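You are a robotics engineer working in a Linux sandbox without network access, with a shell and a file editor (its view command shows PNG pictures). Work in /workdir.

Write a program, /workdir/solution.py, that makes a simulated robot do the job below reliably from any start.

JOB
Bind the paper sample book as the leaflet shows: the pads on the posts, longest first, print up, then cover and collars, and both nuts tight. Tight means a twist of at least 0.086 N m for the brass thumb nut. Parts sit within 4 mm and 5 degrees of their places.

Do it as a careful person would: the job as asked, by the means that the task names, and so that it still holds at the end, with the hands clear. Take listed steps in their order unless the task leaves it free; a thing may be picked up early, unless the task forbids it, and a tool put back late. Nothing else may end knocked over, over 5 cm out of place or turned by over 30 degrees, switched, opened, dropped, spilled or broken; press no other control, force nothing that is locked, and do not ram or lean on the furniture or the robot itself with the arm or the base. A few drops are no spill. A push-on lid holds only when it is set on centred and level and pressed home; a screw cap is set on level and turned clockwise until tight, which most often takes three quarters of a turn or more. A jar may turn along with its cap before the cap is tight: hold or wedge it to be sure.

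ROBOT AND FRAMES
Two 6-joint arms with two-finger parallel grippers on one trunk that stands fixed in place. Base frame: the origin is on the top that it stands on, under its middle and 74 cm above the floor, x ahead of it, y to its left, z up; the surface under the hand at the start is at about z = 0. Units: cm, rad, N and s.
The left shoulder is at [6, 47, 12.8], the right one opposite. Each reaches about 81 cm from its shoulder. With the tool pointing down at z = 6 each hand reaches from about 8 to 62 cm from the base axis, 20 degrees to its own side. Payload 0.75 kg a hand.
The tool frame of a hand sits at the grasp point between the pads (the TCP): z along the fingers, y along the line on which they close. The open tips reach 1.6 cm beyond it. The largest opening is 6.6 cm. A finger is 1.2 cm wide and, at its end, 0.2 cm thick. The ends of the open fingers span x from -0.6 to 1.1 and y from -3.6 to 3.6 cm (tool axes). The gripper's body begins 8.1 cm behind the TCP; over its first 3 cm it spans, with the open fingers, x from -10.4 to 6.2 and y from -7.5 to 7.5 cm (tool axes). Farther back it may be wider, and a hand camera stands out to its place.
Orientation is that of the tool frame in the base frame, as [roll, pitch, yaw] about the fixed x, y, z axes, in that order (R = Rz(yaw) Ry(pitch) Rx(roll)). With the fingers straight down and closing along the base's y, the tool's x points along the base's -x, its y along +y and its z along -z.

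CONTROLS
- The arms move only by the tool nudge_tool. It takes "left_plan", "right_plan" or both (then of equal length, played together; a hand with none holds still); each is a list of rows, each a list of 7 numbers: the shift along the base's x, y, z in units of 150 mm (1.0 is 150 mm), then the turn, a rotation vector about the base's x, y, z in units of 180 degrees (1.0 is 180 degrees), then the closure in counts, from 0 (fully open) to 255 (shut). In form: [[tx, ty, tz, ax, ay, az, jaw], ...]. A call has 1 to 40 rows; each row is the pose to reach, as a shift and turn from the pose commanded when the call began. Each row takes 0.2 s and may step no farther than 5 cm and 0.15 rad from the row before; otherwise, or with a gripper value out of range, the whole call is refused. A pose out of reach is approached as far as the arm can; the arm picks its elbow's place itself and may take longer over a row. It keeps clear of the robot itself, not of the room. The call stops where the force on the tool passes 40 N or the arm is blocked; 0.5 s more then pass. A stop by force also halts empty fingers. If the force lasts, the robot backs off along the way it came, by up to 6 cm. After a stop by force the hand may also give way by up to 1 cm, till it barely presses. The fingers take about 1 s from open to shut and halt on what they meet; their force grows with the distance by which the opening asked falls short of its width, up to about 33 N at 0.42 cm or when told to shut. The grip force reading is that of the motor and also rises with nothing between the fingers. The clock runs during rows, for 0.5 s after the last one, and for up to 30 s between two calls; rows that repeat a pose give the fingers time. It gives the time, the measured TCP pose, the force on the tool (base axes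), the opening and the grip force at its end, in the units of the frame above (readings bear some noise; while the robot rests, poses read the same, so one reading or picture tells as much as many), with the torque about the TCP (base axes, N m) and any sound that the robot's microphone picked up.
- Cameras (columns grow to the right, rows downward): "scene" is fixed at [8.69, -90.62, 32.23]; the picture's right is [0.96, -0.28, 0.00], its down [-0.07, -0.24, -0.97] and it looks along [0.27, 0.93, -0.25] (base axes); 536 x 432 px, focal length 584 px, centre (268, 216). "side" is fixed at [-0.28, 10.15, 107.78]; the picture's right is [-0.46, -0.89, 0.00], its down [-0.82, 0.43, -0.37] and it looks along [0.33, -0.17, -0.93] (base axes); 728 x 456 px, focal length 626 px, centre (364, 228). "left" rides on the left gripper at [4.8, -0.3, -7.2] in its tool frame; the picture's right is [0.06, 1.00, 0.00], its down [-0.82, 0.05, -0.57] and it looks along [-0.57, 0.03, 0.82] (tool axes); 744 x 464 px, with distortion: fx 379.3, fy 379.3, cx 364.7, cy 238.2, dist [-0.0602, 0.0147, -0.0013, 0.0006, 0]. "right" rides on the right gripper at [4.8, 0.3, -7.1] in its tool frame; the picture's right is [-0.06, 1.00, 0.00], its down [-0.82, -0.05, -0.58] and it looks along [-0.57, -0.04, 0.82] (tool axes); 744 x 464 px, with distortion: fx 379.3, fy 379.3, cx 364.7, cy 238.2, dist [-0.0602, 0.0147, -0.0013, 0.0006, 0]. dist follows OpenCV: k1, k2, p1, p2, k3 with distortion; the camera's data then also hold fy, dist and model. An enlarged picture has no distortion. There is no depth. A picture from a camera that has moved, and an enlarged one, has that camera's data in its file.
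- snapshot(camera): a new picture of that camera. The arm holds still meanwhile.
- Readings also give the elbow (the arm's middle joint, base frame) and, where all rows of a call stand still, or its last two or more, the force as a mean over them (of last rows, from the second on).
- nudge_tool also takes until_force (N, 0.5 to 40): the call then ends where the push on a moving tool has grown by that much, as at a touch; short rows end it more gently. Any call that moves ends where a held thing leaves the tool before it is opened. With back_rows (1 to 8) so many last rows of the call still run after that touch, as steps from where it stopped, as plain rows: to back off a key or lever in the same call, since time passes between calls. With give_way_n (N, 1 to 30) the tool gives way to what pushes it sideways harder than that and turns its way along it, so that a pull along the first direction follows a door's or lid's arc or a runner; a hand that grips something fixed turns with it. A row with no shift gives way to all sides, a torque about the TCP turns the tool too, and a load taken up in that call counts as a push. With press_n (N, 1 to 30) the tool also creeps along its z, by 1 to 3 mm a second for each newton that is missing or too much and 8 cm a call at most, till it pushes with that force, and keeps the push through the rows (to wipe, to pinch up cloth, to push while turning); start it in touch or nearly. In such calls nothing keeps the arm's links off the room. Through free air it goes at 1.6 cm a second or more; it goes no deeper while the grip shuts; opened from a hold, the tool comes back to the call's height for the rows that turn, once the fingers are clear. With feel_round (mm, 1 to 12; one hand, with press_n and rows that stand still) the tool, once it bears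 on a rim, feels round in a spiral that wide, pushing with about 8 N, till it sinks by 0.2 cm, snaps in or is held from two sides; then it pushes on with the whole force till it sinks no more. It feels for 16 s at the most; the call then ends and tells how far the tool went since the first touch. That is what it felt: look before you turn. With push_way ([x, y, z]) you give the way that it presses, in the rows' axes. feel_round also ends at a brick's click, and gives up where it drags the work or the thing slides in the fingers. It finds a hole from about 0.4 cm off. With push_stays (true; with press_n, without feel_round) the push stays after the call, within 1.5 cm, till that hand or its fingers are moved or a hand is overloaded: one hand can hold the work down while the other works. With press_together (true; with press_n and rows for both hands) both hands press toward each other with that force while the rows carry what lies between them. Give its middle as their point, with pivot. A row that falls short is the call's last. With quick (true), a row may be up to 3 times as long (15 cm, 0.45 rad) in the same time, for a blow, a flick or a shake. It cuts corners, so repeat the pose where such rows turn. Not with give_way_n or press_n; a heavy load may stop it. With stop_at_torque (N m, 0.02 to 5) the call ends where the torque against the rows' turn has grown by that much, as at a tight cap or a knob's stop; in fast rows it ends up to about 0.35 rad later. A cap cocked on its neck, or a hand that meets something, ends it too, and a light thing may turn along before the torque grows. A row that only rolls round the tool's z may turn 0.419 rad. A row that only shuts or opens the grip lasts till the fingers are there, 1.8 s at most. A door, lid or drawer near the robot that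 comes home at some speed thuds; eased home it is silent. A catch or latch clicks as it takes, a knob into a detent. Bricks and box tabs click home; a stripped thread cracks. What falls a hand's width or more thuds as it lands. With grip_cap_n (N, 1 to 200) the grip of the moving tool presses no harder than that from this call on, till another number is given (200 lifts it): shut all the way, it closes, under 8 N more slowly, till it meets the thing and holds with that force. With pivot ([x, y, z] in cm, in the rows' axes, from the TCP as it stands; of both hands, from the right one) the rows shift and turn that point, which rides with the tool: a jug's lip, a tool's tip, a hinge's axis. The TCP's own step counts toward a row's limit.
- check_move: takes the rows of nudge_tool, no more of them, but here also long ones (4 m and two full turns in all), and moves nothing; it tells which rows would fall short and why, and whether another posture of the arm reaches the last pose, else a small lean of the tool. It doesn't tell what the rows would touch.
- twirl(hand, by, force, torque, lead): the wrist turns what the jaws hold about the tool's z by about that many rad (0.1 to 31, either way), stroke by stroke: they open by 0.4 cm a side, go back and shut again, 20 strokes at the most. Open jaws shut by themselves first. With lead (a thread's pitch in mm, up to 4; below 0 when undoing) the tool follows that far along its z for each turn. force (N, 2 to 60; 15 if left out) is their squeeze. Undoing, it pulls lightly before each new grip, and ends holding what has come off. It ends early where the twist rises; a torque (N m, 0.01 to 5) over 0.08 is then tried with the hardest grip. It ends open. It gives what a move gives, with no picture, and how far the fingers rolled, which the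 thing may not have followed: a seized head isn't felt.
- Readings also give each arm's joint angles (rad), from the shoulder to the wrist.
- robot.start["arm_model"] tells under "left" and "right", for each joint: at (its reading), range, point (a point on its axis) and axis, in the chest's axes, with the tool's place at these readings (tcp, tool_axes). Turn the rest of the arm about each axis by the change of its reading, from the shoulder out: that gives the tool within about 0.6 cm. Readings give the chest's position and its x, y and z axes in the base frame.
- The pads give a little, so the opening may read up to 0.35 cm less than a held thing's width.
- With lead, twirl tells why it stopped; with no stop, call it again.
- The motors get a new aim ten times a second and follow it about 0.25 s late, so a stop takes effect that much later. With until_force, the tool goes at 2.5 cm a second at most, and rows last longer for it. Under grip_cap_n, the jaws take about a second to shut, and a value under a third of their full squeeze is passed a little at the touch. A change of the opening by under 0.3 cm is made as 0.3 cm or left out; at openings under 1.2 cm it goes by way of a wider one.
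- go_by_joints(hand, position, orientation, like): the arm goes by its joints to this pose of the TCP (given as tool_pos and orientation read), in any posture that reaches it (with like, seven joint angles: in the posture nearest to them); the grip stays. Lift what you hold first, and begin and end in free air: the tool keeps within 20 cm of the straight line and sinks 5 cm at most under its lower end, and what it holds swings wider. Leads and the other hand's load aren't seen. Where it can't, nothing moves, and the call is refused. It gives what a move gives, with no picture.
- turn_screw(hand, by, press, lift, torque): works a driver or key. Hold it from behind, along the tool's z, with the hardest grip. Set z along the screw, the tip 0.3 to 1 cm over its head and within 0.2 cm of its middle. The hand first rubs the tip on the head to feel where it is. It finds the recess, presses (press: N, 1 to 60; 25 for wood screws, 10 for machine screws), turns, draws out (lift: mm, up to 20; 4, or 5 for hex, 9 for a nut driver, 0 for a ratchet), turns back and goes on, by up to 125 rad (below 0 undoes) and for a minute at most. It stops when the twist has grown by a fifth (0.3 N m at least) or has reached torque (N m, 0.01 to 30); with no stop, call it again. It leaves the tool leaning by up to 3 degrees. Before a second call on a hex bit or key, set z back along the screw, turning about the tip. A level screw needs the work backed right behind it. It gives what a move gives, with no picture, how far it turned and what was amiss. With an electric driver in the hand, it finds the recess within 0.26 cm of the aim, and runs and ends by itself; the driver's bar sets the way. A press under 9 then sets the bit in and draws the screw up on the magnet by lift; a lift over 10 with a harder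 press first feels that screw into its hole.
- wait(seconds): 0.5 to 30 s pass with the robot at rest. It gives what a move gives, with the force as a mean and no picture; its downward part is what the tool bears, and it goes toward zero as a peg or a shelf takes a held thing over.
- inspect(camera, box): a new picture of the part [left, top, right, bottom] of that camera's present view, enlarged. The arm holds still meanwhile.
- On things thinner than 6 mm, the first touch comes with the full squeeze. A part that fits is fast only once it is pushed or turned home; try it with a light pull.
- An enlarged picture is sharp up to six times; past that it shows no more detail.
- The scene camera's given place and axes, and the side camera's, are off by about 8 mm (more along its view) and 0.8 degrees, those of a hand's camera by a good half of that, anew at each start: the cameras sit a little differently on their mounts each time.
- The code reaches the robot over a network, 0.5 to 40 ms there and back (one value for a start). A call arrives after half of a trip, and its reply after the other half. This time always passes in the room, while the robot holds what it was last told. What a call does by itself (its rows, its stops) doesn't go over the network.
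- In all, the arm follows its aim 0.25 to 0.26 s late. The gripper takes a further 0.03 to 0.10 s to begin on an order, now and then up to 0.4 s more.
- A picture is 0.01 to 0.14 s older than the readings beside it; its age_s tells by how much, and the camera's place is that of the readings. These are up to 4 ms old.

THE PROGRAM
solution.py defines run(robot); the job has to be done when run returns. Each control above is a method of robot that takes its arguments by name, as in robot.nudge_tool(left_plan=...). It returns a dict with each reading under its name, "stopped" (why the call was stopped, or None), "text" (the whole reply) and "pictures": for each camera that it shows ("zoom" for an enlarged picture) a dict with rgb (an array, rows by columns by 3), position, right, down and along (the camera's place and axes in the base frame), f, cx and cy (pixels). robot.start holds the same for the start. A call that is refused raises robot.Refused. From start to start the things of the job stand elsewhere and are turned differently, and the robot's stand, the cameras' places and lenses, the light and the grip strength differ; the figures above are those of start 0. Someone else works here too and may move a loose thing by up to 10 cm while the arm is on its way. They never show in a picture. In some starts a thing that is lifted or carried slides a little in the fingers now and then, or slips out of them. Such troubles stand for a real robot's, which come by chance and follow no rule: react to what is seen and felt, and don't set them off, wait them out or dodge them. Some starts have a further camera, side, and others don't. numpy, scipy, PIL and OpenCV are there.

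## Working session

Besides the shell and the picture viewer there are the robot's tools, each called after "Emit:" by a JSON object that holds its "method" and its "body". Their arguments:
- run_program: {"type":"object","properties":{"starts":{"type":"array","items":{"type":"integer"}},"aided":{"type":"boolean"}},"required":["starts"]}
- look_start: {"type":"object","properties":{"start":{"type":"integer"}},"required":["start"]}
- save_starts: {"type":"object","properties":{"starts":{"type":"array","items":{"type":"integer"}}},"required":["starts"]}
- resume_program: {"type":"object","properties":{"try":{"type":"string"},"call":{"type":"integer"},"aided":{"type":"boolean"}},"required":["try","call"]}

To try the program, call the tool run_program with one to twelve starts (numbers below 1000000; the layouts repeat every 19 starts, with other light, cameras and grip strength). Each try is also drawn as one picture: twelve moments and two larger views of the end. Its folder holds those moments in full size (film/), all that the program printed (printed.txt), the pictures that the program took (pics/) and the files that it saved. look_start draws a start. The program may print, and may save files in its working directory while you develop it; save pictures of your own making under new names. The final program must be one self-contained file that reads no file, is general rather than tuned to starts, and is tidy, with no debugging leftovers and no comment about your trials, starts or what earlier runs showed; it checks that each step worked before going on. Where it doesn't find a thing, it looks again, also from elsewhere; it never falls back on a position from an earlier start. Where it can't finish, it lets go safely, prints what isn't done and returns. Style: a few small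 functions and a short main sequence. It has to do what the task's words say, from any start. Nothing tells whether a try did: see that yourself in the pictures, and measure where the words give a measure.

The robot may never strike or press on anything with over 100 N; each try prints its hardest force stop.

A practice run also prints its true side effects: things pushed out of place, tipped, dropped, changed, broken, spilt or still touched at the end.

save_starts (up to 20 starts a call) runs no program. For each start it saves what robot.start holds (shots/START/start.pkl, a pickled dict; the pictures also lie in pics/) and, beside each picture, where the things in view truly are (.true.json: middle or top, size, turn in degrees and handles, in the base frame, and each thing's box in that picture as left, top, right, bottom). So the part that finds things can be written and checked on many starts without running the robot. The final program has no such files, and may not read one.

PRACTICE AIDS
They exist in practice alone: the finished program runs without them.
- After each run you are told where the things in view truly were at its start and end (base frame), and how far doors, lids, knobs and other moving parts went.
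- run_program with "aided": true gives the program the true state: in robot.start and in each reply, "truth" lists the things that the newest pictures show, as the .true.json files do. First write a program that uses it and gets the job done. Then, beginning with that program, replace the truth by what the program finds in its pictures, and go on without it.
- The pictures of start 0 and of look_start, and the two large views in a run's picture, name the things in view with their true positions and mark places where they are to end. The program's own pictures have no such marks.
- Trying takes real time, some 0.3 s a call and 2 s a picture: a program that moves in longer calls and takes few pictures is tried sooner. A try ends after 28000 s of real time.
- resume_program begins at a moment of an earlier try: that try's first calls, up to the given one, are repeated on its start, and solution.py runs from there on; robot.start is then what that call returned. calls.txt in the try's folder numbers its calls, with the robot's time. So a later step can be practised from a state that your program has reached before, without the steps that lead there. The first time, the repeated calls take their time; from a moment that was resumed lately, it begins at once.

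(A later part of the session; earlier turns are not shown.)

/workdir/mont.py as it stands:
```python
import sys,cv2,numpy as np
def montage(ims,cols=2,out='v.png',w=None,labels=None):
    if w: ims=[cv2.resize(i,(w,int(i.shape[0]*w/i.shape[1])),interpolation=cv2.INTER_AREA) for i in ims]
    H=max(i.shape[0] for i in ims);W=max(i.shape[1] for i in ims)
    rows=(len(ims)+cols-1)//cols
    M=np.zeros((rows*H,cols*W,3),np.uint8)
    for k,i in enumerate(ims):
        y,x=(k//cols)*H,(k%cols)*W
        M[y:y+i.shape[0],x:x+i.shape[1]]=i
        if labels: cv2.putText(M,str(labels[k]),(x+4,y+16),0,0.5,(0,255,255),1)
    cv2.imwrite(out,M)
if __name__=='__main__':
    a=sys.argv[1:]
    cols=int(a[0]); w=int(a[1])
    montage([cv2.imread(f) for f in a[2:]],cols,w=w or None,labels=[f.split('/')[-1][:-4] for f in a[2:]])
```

View /workdir/v1.png

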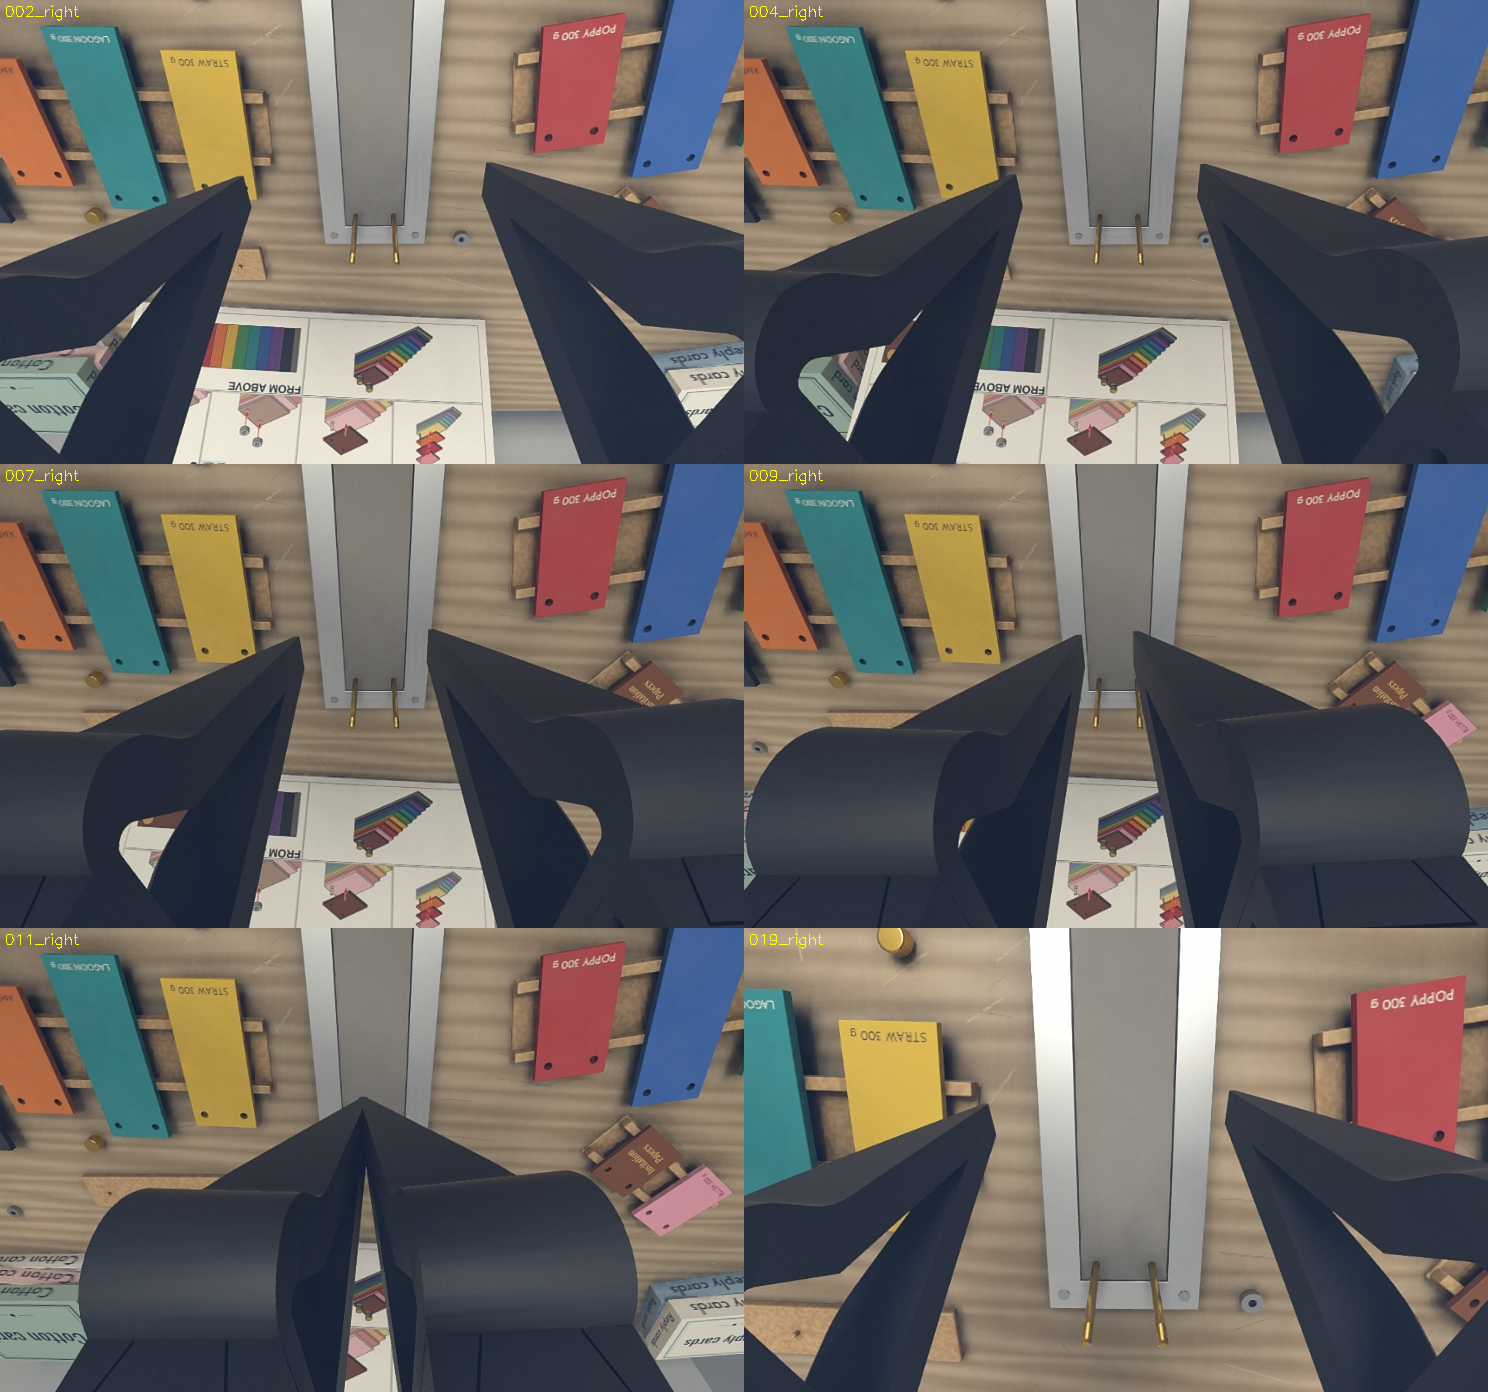

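View /workdir/v.png

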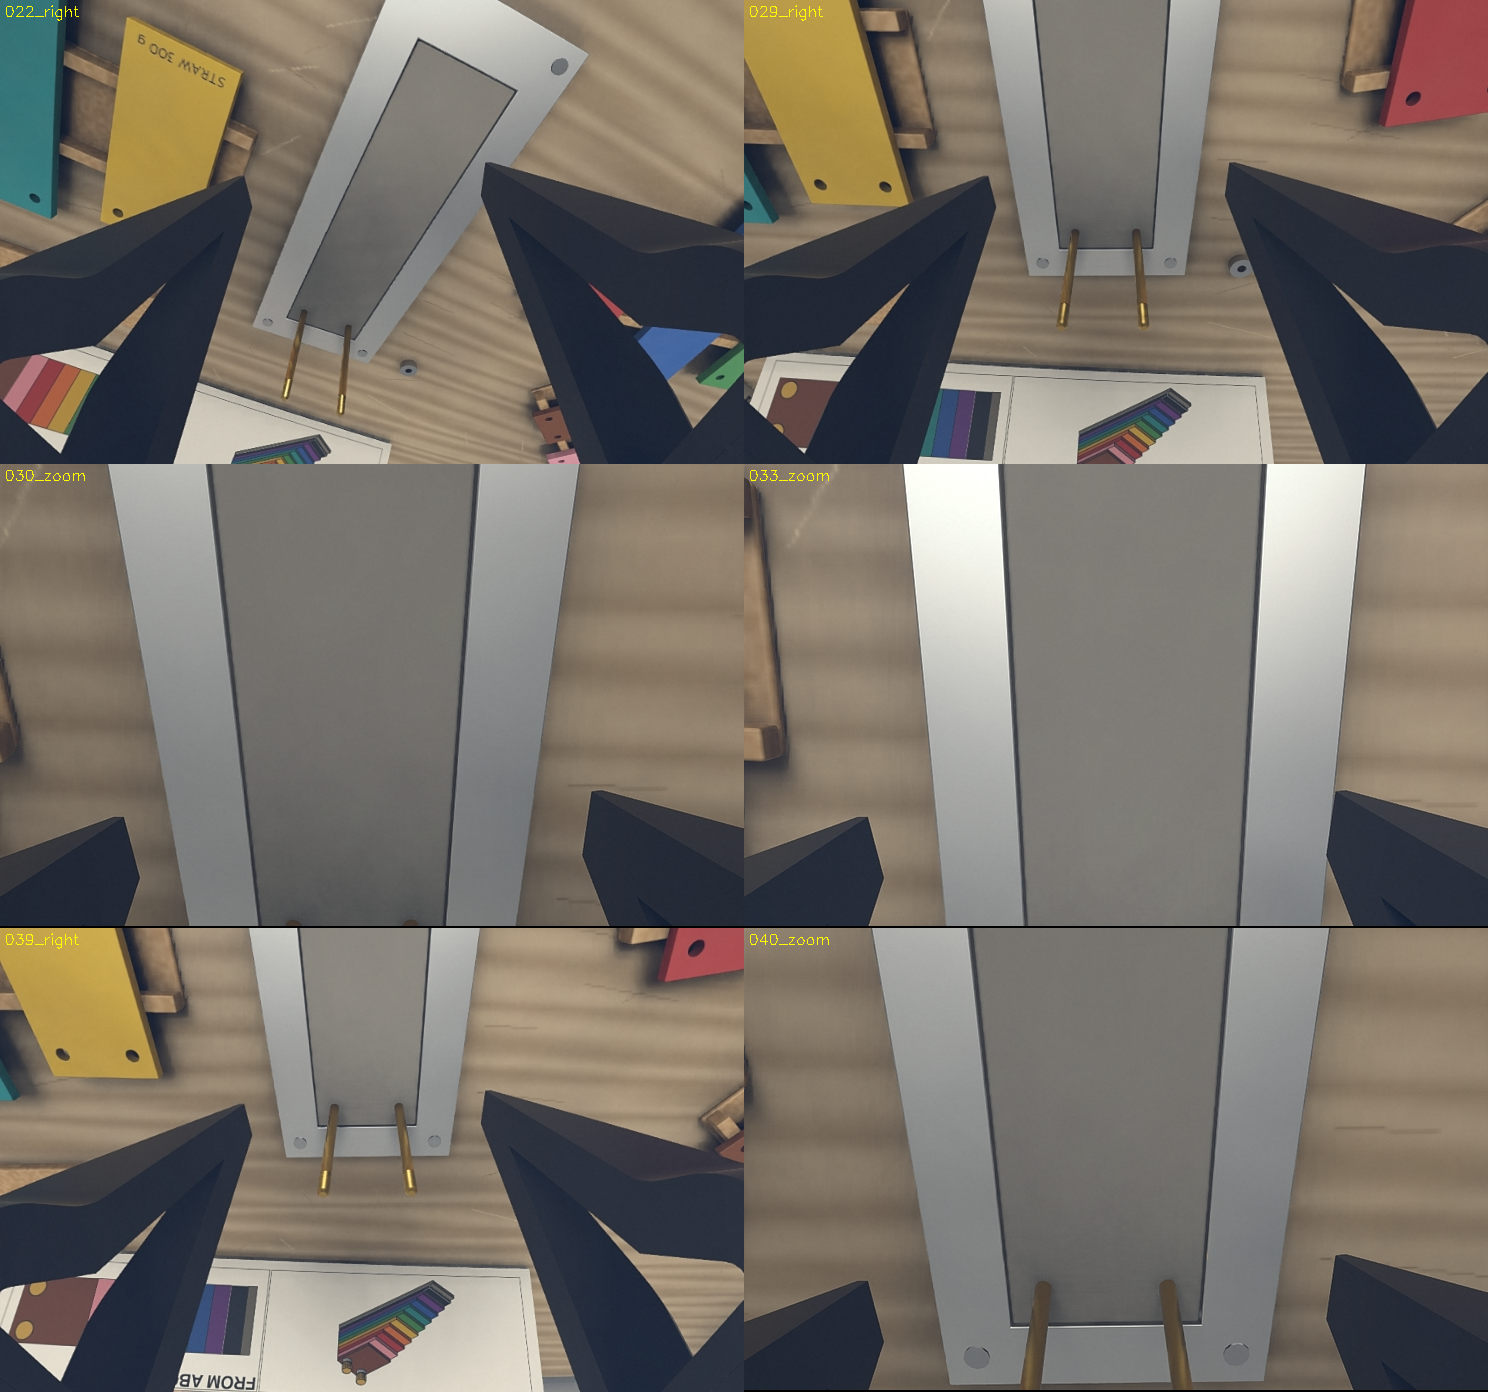

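```bash
cd /workdir; cat > dev/kin.py <<'E'
import numpy as np, pickle
from scipy.spatial.transform import Rotation as Ro
J=[0,1,3,4,5,6]
class Kin:
    def __init__(s,start,side):
        m=start['arm_model'][side]
        s.at=np.array(m['at'])[J]; s.ax=np.array(m['axis'])[J]; s.ax/=np.linalg.norm(s.ax,axis=1)[:,None]
        s.pt=np.array(m['point'])[J]+start['chest position']; s.tcp=np.array(m['tcp'])+start['chest position']
        s.R0=Ro.from_matrix(np.array(m['tool_axes']).T).as_matrix()
    def fk(s,q,jac=False):
        R=np.eye(3);t=np.zeros(3);A=[];P=[]
        for a,p,d in zip(s.ax,s.pt,q-s.at):
            A.append(R@a);P.append(R@p+t)
            Q=Ro.from_rotvec(a*d).as_matrix()
            t=t+R@(p-Q@p);R=R@Q
        p=R@s.tcp+t
        if jac:
            A=np.array(A);P=np.array(P)
            return p,R@s.R0,np.vstack([np.cross(A,p-P).T,A.T])
        return p,R@s.R0
    def ik(s,p,R,q):
        q=np.array(q,float)
        for i in range(20):
            a,B,Jm=s.fk(q,True)
            e=np.r_[p-a,Ro.from_matrix(R@B.T).as_rotvec()]
            q=q+np.linalg.solve(Jm,e)
            if np.abs(e).max()<1e-7:break
        return q
def rd(q,side):
    return np.array(q[side+'_tool_pos']),Ro.from_euler('xyz',q[side+'_orientation']).as_matrix(),np.array(q[side+'_joint angles'])[J]
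E
cat > an1.py <<'E'
import sys; sys.path.insert(0,'dev')
from kin import *
np.set_printoptions(precision=1,suppress=True,linewidth=200,sign=' ',floatmode='fixed')
L=pickle.load(open('runs/005_start4/log.pkl','rb'))
st=L[0]['rep'];K=Kin(st,'right')
pc,Rc,q=rd(st,'right')
for e in L[1:]:
    if e['name']=='nudge_tool':
        r=np.array(e['args']['right_plan'][-1]); pc=pc+r[:3]*15; Rc=Ro.from_rotvec(r[3:6]*np.pi).as_matrix()@Rc
    if 'right_tool_pos' in e['rep']:
        p,R,q=rd(e['rep'],'right'); a,B,Jm=K.fk(q,True)
        qc=K.ik(pc,Rc,q); qm=K.ik(p,R,q)
        tau=-Jm.T@np.r_[np.array(e['rep']['right_wrist_force'])/100,e['rep']['right_moment']]
        print(e['n'],'fkerr',(a-p)*10,'q',(qm-K.at)*1000,'qc-q',(qc-qm)*1000,'tau*10',tau*10)
import glob
for s in range(6):
    st=pickle.load(open(f'shots/{s}/start.pkl','rb'))
    for side in ('left','right'):
        p,R,q=rd(st,side);c=st['pictures'][side]
        print(s,side,np.round(R.T@(c['position']-p),2).tolist(),np.round(R.T@c['right'],3).tolist(),np.round(R.T@c['along'],3).tolist())
E
python3 an1.py
```

```text
1 fkerr [-0.1 -0.2  0.2] q [ 666.1  650.3 -626.2   -5.7  -28.4  668.3] qc-q [ -4.0   3.6 -15.5   5.7   9.7  -5.1] tau*10 [ -2.1  -9.7 -27.5  -0.9 -15.5   0.2]
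3 fkerr [ 0.1 -0.2  0.1] q [ 666.1  657.4 -635.4   -5.0  -19.0  668.3] qc-q [-4.0 -3.5 -6.2  5.0  0.3 -5.1] tau*10 [ -2.1  -5.5 -21.4  -1.2 -13.6   0.6]
5 fkerr [ 0.3 -0.0  0.4] q [ 667.2  656.5 -634.2   -6.8  -20.3  669.2] qc-q [-5.1 -2.6 -7.4  6.8  1.6 -6.0] tau*10 [ 1.0 -1.6 -9.2  0.3 -6.5  0.5]
7 fkerr [-0.1 -0.0  0.3] q [ 667.0  655.9 -633.7   -5.8  -22.0  668.1] qc-q [-4.9 -2.0 -8.0  5.8  3.3 -4.9] tau*10 [ 4.4  0.1 -9.4  2.0 -7.8  0.4]
9 fkerr [ 0.0  0.1 -0.6] q [ 667.1  656.2 -634.1   -5.8  -21.8  668.2] qc-q [-5.0 -2.3 -7.5  5.8  3.2 -5.0] tau*10 [ -0.4  -3.2 -10.0  -0.3  -6.4   0.2]
11 fkerr [ 0.1 -0.3 -0.1] q [ 667.6  658.7 -638.0   -5.8  -20.5  668.8] qc-q [-5.5 -4.8 -3.6  5.8  1.8 -5.6] tau*10 [ -0.0  -3.2 -13.5  -0.1  -9.1   0.2]
13 fkerr [-0.5  0.3 -0.0] q [ 663.3  658.6 -388.8   -1.8 -281.3  666.1] qc-q [ -6.8  -3.9   3.2   7.8  -0.8 -10.2] tau*10 [ 0.5  7.6  9.2  0.7  2.3  0.4]
16 fkerr [-0.0  0.1  0.8] q [ 458.0  881.7 -604.3  265.9  -52.1  450.0] qc-q [ -1.1   8.1 -21.2   7.2   9.3  -2.6] tau*10 [ -5.6  -9.0 -27.3   2.0 -15.4  -0.1]
19 fkerr [ 0.0 -0.3  0.2] q [ 655.1  568.4 -160.2    7.0 -387.2  224.3] qc-q [ -0.4 -29.2   1.7   0.8  -1.5 -12.7] tau*10 [ 1.5 -0.2 24.8  0.3 15.8  0.2]
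22 fkerr [ 0.1  0.2 -0.2] q [ 774.1  810.0 -563.3  -35.5 -260.7 1202.2] qc-q [ -2.7   0.3 -11.1  11.7   1.2  -2.7] tau*10 [  4.6 -10.0 -32.1   1.1 -19.4   0.1]
25 fkerr [-0.1  0.2  0.7] q [ 530.8  819.6 -469.8    7.7 -361.3  531.5] qc-q [-6.5  6.3 -2.1  7.7  0.7 -8.0] tau*10 [-0.8 10.3 11.7  0.3  2.9  0.4]
28 fkerr [-0.6 -0.1 -0.5] q [ 396.6 1014.3 -733.4  183.5  -95.0  392.0] qc-q [ -4.2  10.5 -24.6  10.8  10.9  -9.1] tau*10 [ -6.0 -11.0 -29.4   0.7 -18.0   0.2]
31 fkerr [-0.3 -0.2 -0.1] q [ 678.0  730.2 -248.0 -244.1 -569.1  762.8] qc-q [  2.0 -34.9   1.3  -2.5  -3.3   2.8] tau*10 [-0.6 -1.9 23.2  1.8 15.8 -0.1]
34 fkerr [ 0.0  0.3  0.2] q [ 483.7  843.6 -531.0   -5.5 -349.3  491.1] qc-q [ -7.7   8.5 -23.2  10.3   8.7  -8.0] tau*10 [ -1.0  -7.8 -27.8  -0.6 -16.8  -0.4]
37 fkerr [-0.0 -0.4 -0.1] q [ 481.4  846.8 -535.4   -5.4 -348.1  488.7] qc-q [ -7.0   7.5 -22.3  10.3   8.8  -7.3] tau*10 [  0.4  -9.8 -29.5   0.3 -17.2  -0.4]
39 fkerr [ 0.2 -0.0  0.5] q [ 479.2  849.2 -539.1   -5.3 -346.8  486.6] qc-q [ -6.6   7.4 -22.2  10.3   8.8  -6.8] tau*10 [  1.9 -10.9 -31.9   1.1 -18.7   0.2]
41 fkerr [ 0.0 -0.2 -0.4] q [ 477.2  852.2 -544.4   -5.3 -344.6  484.5] qc-q [ -6.2   6.6 -20.5  10.3   8.0  -6.4] tau*10 [ -3.0  -6.8 -27.9  -0.7 -17.4   0.3]
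43 fkerr [-0.1 -0.1  0.5] q [ 474.8  854.9 -549.4   -5.2 -342.3  482.0] qc-q [ -5.4   6.1 -19.2  10.3   7.1  -5.6] tau*10 [  0.7  -6.9 -26.2   0.9 -16.2   0.1]
45 fkerr [-0.2 -0.2 -0.6] q [ 474.7  855.4 -550.4   -5.2 -341.7  482.0] qc-q [ -3.7   3.4 -14.5  10.2   5.1  -3.9] tau*10 [ -0.1  -6.1 -22.5   0.4 -13.8   0.2]
47 fkerr [ 0.0  0.2  0.0] q [ 474.6  855.6 -550.7   -5.2 -341.6  481.8] qc-q [ -1.9   1.0 -10.6  10.2   3.6  -2.1] tau*10 [ 2.2  0.2 -9.4  1.8 -7.2  0.4]
49 fkerr [ 0.2  0.0  0.0] q [ 475.2  855.7 -550.9   -5.2 -341.5  482.4] qc-q [-0.8 -1.4 -6.8 10.1  2.2 -1.0] tau*10 [ 0.6  8.1  2.2  0.9 -2.8  0.3]
51 fkerr [ 0.3  0.1  0.3] q [ 477.1  855.5 -549.5   -5.2 -342.7  482.4] qc-q [-1.2 -3.4 -4.6 10.1  2.0  0.6] tau*10 [-0.1 10.3 11.9  0.8  4.2  0.2]
53 fkerr [-0.0 -0.2 -0.2] q [ 477.9  855.4 -549.1   -5.2 -343.1  483.2] qc-q [-0.3 -5.6 -1.5 10.0  1.1  1.5] tau*10 [-1.6  4.6  9.0  0.1  4.0  0.2]
55 fkerr [-0.3  0.2  0.2] q [ 481.1  855.5 -542.9   -5.6 -345.8  486.6] qc-q [-1.9 -7.9 -4.2 10.4  2.5 -0.2] tau*10 [  0.3   2.2  10.5   0.9   6.3   0.3]
57 fkerr [ 0.1  0.3  0.1] q [ 481.3  856.3 -539.4   -5.0 -344.4  486.7] qc-q [ -0.4 -10.8  -4.2   9.7  -0.2   1.4] tau*10 [-2.7  7.7 20.5 -0.5 11.4  0.2]
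59 fkerr [ 0.2  0.4  0.3] q [ 481.3  855.9 -538.2   -5.0 -345.3  486.7] qc-q [-2.0 -8.3 -8.9  9.7  2.0 -0.4] tau*10 [-0.8  7.1 10.3  0.1  3.8  0.4]
61 fkerr [ 0.2  0.3  0.3] q [ 481.5  856.2 -538.6   -5.0 -345.1  486.9] qc-q [ -3.8  -6.3 -12.0   9.8   3.1  -2.1] tau*10 [-0.0 -2.0 -8.2  0.1 -5.7  0.0]
63 fkerr [ 0.1  0.3  0.2] q [ 481.3  856.3 -539.2   -5.0 -344.7  486.7] qc-q [ -5.3  -4.3 -15.0   9.9   4.0  -3.6] tau*10 [ -1.3  -5.0 -12.4  -0.2  -7.6  -0.2]
65 fkerr [-0.1 -0.0  0.2] q [ 478.9  856.4 -539.3   -3.7 -346.2  486.0] qc-q [ -4.6  -2.1 -18.4   8.6   6.9  -4.6] tau*10 [  0.7  -1.7 -10.4   0.2  -7.4  -0.5]
67 fkerr [ 0.1  0.1  0.1] q [ 477.7  855.4 -539.1   -5.3 -346.7  484.1] qc-q [ -5.0   1.1 -22.2  10.2   8.7  -4.4] tau*10 [ -2.0 -14.5 -29.9  -0.7 -15.8  -0.1]
69 fkerr [-0.1 -0.0  0.5] q [ 477.0  856.7 -543.9   -4.0 -344.8  483.1] qc-q [ -3.0   2.6 -21.8   8.9   8.5  -2.0] tau*10 [  0.6 -11.0 -26.7   0.4 -14.7  -0.2]
71 fkerr [-0.2 -0.2  0.6] q [ 477.7  856.9 -552.8   -5.3 -340.8  484.9] qc-q [ -2.3   5.2 -17.3  10.2   6.1  -2.5] tau*10 [ -1.6  -6.5 -23.5  -0.4 -14.0  -0.0]
73 fkerr [-0.0 -0.1  0.3] q [ 477.8  858.8 -556.5   -5.3 -339.0  485.1] qc-q [ -1.1   6.1 -18.1  10.1   6.0  -1.3] tau*10 [  1.2 -10.5 -31.1   1.1 -18.5   0.3]
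75 fkerr [-0.1  0.2  0.6] q [ 479.4  860.3 -559.0   -5.3 -338.1  484.6] qc-q [ -1.4   7.3 -20.1  10.0   6.7   0.5] tau*10 [ -1.7  -6.5 -26.8  -0.6 -17.0   0.1]
77 fkerr [-0.3  0.1 -0.1] q [ 478.8  863.0 -560.6   -4.3 -337.1  483.9] qc-q [ -2.1   1.9 -14.0   9.1   4.1  -0.1] tau*10 [ -2.4  -3.9 -18.2  -0.5 -12.4  -0.1]
79 fkerr [-0.3 -0.0 -0.1] q [ 478.4  862.2 -559.2   -3.0 -339.2  483.2] qc-q [ -3.0  -0.1 -10.9   7.9   4.5  -0.8] tau*10 [ 2.7 -0.4 -8.2  1.3 -5.8  0.1]
81 fkerr [-0.4  0.1  0.0] q [ 478.6  863.3 -560.7   -4.3 -337.3  483.7] qc-q [-4.6 -4.0 -5.0  9.2  1.0 -2.6] tau*10 [-3.0  8.2 10.1 -1.1  3.0  0.0]
83 fkerr [-0.5  0.3 -0.0] q [ 478.2  861.4 -554.0   -4.3 -342.1  484.3] qc-q [-5.5 -4.9 -7.3  9.3  4.2 -4.6] tau*10 [-0.9 11.6 19.6  0.2  8.7  0.1]
85 fkerr [-0.1 -0.4  0.1] q [ 477.5  863.0 -553.2   -4.0 -341.7  484.6] qc-q [-6.2 -9.2 -3.8  9.0  2.1 -6.3] tau*10 [-3.6  7.3 14.9 -1.2  6.8  0.0]
87 fkerr [-0.1  0.4 -0.2] q [ 474.6  860.8 -544.5   -4.4 -345.9  481.8] qc-q [-4.6 -9.7 -8.0  9.5  4.7 -4.8] tau*10 [ 0.2 10.0 18.5  0.2  8.7 -0.1]
89 fkerr [-0.0  0.4  0.3] q [ 473.6  862.2 -544.1   -4.1 -345.0  480.8] qc-q [ -5.0 -13.8  -4.1   9.2   2.2  -5.2] tau*10 [-1.8  6.6 17.6 -0.5  9.9  0.0]
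91 fkerr [-0.2  0.1 -0.2] q [ 473.6  861.7 -543.1   -4.1 -345.6  480.8] qc-q [ -3.6 -10.7  -9.5   9.2   4.4  -3.8] tau*10 [-1.3 -1.0  1.2 -0.6  1.7 -0.1]
93 fkerr [-0.2  0.1 -0.3] q [ 473.6  861.7 -543.3   -4.1 -345.3  480.8] qc-q [ -2.3  -7.9 -13.6   9.1   5.7  -2.5] tau*10 [ 0.9 -1.1 -2.4  0.7 -1.1  0.1]
95 fkerr [ 0.1  0.4  0.3] q [ 473.8  861.9 -543.7   -4.1 -345.1  481.0] qc-q [ -1.1  -5.4 -17.6   9.1   7.1  -1.2] tau*10 [  2.2  -7.6 -11.4   1.5  -4.4   0.2]
97 fkerr [ 0.0  0.0  0.4] q [ 474.2  862.6 -545.5   -4.1 -344.0  481.4] qc-q [ -0.2  -3.3 -20.2   9.0   7.7  -0.3] tau*10 [ -3.0 -15.9 -27.9  -1.1 -13.3   0.2]
99 fkerr [-0.1 -0.1 -0.4] q [ 474.1  862.1 -554.5   -3.9 -339.5  481.2] qc-q [  1.3  -0.0 -15.7   8.8   4.9   1.3] tau*10 [  1.2 -12.3 -28.4   0.8 -15.3   0.5]
101 fkerr [ 0.4 -0.0  0.2] q [ 475.9  862.4 -554.9   -3.9 -339.4  480.9] qc-q [ -0.5  -0.9 -17.6   8.8   7.7   1.5] tau*10 [  0.3  -6.5 -17.9   0.7 -10.0   0.3]
103 fkerr [ 0.2 -0.4 -0.1] q [ 475.8  862.7 -556.2   -3.6 -335.6  480.9] qc-q [ -0.5  -1.9 -18.7   8.5   7.0   1.6] tau*10 [  0.6 -11.7 -29.8   0.5 -16.7  -0.0]
105 fkerr [ 0.4 -0.2  0.4] q [ 475.8  862.7 -556.5   -3.4 -333.9  480.9] qc-q [ -0.5  -2.4 -20.9   8.3   8.3   1.7] tau*10 [  0.1 -12.0 -23.1   0.6 -11.3   0.5]
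107 fkerr [ 0.1 -0.3  0.3] q [ 476.1  863.1 -557.6   -4.7 -331.7  481.4] qc-q [ -0.7  -3.5 -22.2   9.6   9.1   1.1] tau*10 [ -0.0 -12.9 -22.7   0.6 -10.7   0.5]
109 fkerr [ 0.3 -0.0  0.7] q [ 476.1  863.5 -558.9   -4.7 -330.8  481.3] qc-q [ -0.7  -3.3 -18.5   9.6   5.2   1.2] tau*10 [  0.5  -3.2 -18.1   0.1 -13.1   0.2]
111 fkerr [-0.4  0.4  0.6] q [ 476.1  863.4 -559.1   -4.1 -331.3  481.2] qc-q [ -0.7  -2.6 -15.8   9.0   2.6   1.3] tau*10 [  7.0  -1.2 -14.9   2.8 -12.2  -0.2]
113 fkerr [-0.5  0.3  0.6] q [ 475.9  863.7 -559.4   -3.6 -333.4  480.9] qc-q [ -0.5  -2.2 -13.1   8.5   1.7   1.5] tau*10 [  3.2  -4.1 -14.3   1.1 -10.4  -0.0]
115 fkerr [-0.4  0.1  0.4] q [ 476.3  863.9 -560.4   -3.9 -335.4  481.4] qc-q [-1.0 -1.8 -9.7  8.8  0.7  1.1] tau*10 [-0.2  0.6 -4.6  0.0 -5.1  0.0]
117 fkerr [-0.3  0.2  0.5] q [ 476.5  863.2 -559.0   -4.2 -339.0  481.6] qc-q [-1.2 -0.5 -8.8  9.1  1.3  0.8] tau*10 [-2.3  0.0 -4.5 -0.7 -4.8  0.2]
119 fkerr [-0.3  0.3 -0.1] q [ 476.2  863.9 -559.0   -3.6 -340.4  481.2] qc-q [-0.8 -0.5 -6.4  8.5 -0.3  1.3] tau*10 [ 1.4  3.4 -4.3  0.9 -6.2  0.2]
121 fkerr [-0.2  0.0  0.0] q [ 477.4  863.7 -558.2   -5.5 -345.0  482.7] qc-q [-2.1  0.3 -4.8 10.4  1.4 -0.3] tau*10 [ 0.1 12.4 11.6 -0.1  2.4  0.1]
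123 fkerr [-0.2  0.0  0.2] q [ 476.8  864.7 -559.2   -3.9 -343.8  481.8] qc-q [-1.4 -1.4 -6.2  8.8  3.1  0.7] tau*10 [ 0.9 12.3  7.6  0.8 -0.3  0.1]
125 fkerr [-0.1  0.0  0.3] q [ 476.9  864.6 -558.6   -3.9 -344.2  481.9] qc-q [-1.6 -1.8 -9.1  8.8  6.6  0.5] tau*10 [ 2.0  4.1  2.4  1.4  0.1  0.3]
127 fkerr [-0.0  0.1  0.4] q [ 477.0  864.1 -557.6   -3.9 -344.8  482.0] qc-q [ -1.6  -2.1 -12.5   8.8  10.2   0.5] tau*10 [-2.3  2.9 -2.0 -0.8 -1.9  0.4]
129 fkerr [ 0.0  0.1  0.5] q [ 476.9  864.7 -558.2   -3.6 -342.0  481.9] qc-q [ -1.6  -3.2 -14.3   8.5  10.3   0.6] tau*10 [ 1.0  0.3 -5.9  1.0 -3.5  0.4]
131 fkerr [ 0.2  0.4  0.5] q [ 477.2  863.5 -556.3   -4.2 -341.9  482.3] qc-q [ -1.8  -2.6 -18.7   9.1  13.3   0.2] tau*10 [ 6.3  0.9 -3.0  2.4 -1.8 -0.0]
133 fkerr [ 0.2  0.4  0.5] q [ 476.5  864.3 -557.7   -2.6 -340.1  481.3] qc-q [ -1.1  -3.5 -17.2   7.5  11.5   1.2] tau*10 [ 1.3 -0.5 -4.9  0.8 -2.6  0.0]
134 fkerr [-0.0  0.0  0.5] q [ 476.5  864.3 -557.7   -2.6 -340.1  481.3] qc-q [ -1.1  -3.5 -17.2   7.5  11.5   1.2] tau*10 [ 1.6 -0.2 -2.9  0.6 -1.3 -0.2]
135 fkerr [-0.0  0.0  0.5] q [ 476.5  864.3 -557.7   -2.6 -340.1  481.3] qc-q [ -1.1  -3.5 -17.2   7.5  11.5   1.2] tau*10 [-3.8  2.8  1.0 -1.2  0.4  0.2]
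136 fkerr [-0.0  0.0  0.5] q [ 476.5  864.3 -557.7   -2.6 -340.1  481.3] qc-q [ -1.1  -3.5 -17.2   7.5  11.5   1.2] tau*10 [-3.4 -0.8 -1.5 -0.9  0.0  0.1]
0 left [4.68, -0.27, -7.16] [0.058, 0.998, -0.001] [-0.573, 0.034, 0.819]
0 right [4.87, 0.24, -7.11] [-0.061, 0.998, 0.0] [-0.575, -0.035, 0.818]
1 left [4.7, -0.27, -7.14] [0.058, 0.998, 0.0] [-0.573, 0.033, 0.819]
1 right [4.82, 0.25, -7.17] [-0.062, 0.998, 0.0] [-0.572, -0.036, 0.82]
2 left [4.76, -0.29, -7.13] [0.06, 0.998, 0.001] [-0.574, 0.034, 0.818]
2 right [4.79, 0.4, -7.12] [-0.06, 0.998, 0.0] [-0.574, -0.035, 0.818]
3 left [4.67, -0.26, -7.14] [0.059, 0.998, 0.0] [-0.573, 0.034, 0.819]
3 right [4.88, 0.2, -7.12] [-0.06, 0.998, 0.001] [-0.574, -0.036, 0.818]
4 left [4.74, -0.31, -7.16] [0.059, 0.998, 0.0] [-0.575, 0.034, 0.817]
4 right [4.83, 0.29, -7.12] [-0.061, 0.998, 0.001] [-0.574, -0.036, 0.818]
5 left [4.72, -0.29, -7.13] [0.06, 0.998, -0.001] [-0.574, 0.035, 0.818]
5 right [4.84, 0.19, -7.11] [-0.059, 0.998, -0.0] [-0.573, -0.034, 0.819]
```

```bash
cd /workdir; cat > dev/util.py <<'E'
import numpy as np, pickle, cv2, glob, json, os
from scipy.spatial.transform import Rotation as Ro
def load(run):
    """log entries with their pictures attached"""
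    L=pickle.load(open(run+'/log.pkl','rb'))
    files=sorted(f for f in glob.glob(run+'/pics/*.png') if not os.path.basename(f).startswith('000'))
    k=0; last=L[0]['rep']; out=[]
    for e in L[1:]:
        if 'left_tool_pos' in e['rep']: last=e['rep']
        for c,p in e['rep'].get('pictures',{}).items():
            assert c in files[k],(c,files[k])
            out.append(dict(n=e['n'],cam=e['args'].get('camera'),kind=c,file=files[k],meta=p,read=last)); k+=1
    return L,out
def pic(e):
    p=dict(e['meta']); p['rgb']=cv2.imread(e['file'])[:,:,::-1].copy(); return p
E
cat > an2.py <<'E'
import sys; sys.path.insert(0,'dev')
from util import *
from kin import *
from scipy.ndimage import map_coordinates
from scipy.optimize import least_squares
L,P=load('runs/005_start4')
def prep(p):
    im=p['rgb']
    if 'dist' in p:
        K=np.array([[p['f'],0,p['cx']-.5],[0,p['fy'],p['cy']-.5],[0,0,1]]); im=cv2.undistort(im,K,p['dist'])
    R=Ro.from_matrix(np.array([p['right'],p['down'],p['along']]).T).as_matrix()
    return dict(im=im.astype(np.float32),f=p['f'],c=np.array([p['cx']-.5,p['cy']-.5]),R=R,p=np.array(p['position'],float))
def proj(v,X,R,p):
    Y=(X-p)@R; return Y[:,:2]/Y[:,2:]*v['f']+v['c']
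e=[e for e in P if '039' in e['file']][0]; v=prep(pic(e))
X=np.array([[43.8,-4.9,.8],[43.8,4.9,.8],[41.75,-2.85,.8],[41.75,2.85,.8],[40.7,-1.8,.8],[40.7,1.8,.8],[40.7,-1.8,8.3],[40.7,1.8,8.3]])+[0,-10,0]
U=np.array([(287,229),(450,228),(318,198),(416,198),(335,178),(399,177),(323,263),(411,262)],float)
r=least_squares(lambda x:(proj(v,X,Ro.from_rotvec(x[:3]).as_matrix()@v['R'],v['p']+x[3:])-U).ravel(),np.zeros(6))
print(np.degrees(r.x[:3]),r.x[3:],r.fun.round(1))
im=cv2.imread('runs/005_start4/pics/039_right.png')[150:290,270:470]
im2=cv2.imread('runs/005_start4/pics/040_zoom.png')[330:462,180:560]
im3=cv2.imread('runs/004_start4/pics/012_zoom.png')[330:462,300:660]
import mont
mont.montage([cv2.resize(im,None,fx=4,fy=4,interpolation=cv2.INTER_CUBIC),np.vstack([cv2.resize(im2,(760,264),interpolation=cv2.INTER_CUBIC),cv2.resize(im3,(760,278),interpolation=cv2.INTER_CUBIC)])])
E
python3 an2.py
```

```text
[-1.61676372  2.54529594  2.87440963] [0.90482671 0.06301962 0.93705309] [-0.1 -1.2 -1.  -1.6 -0.2 -0.6  1.1 -1.6 -0.   2.5  0.4  2.9 -1.7 -0.4
  1.5 -0. ]
```

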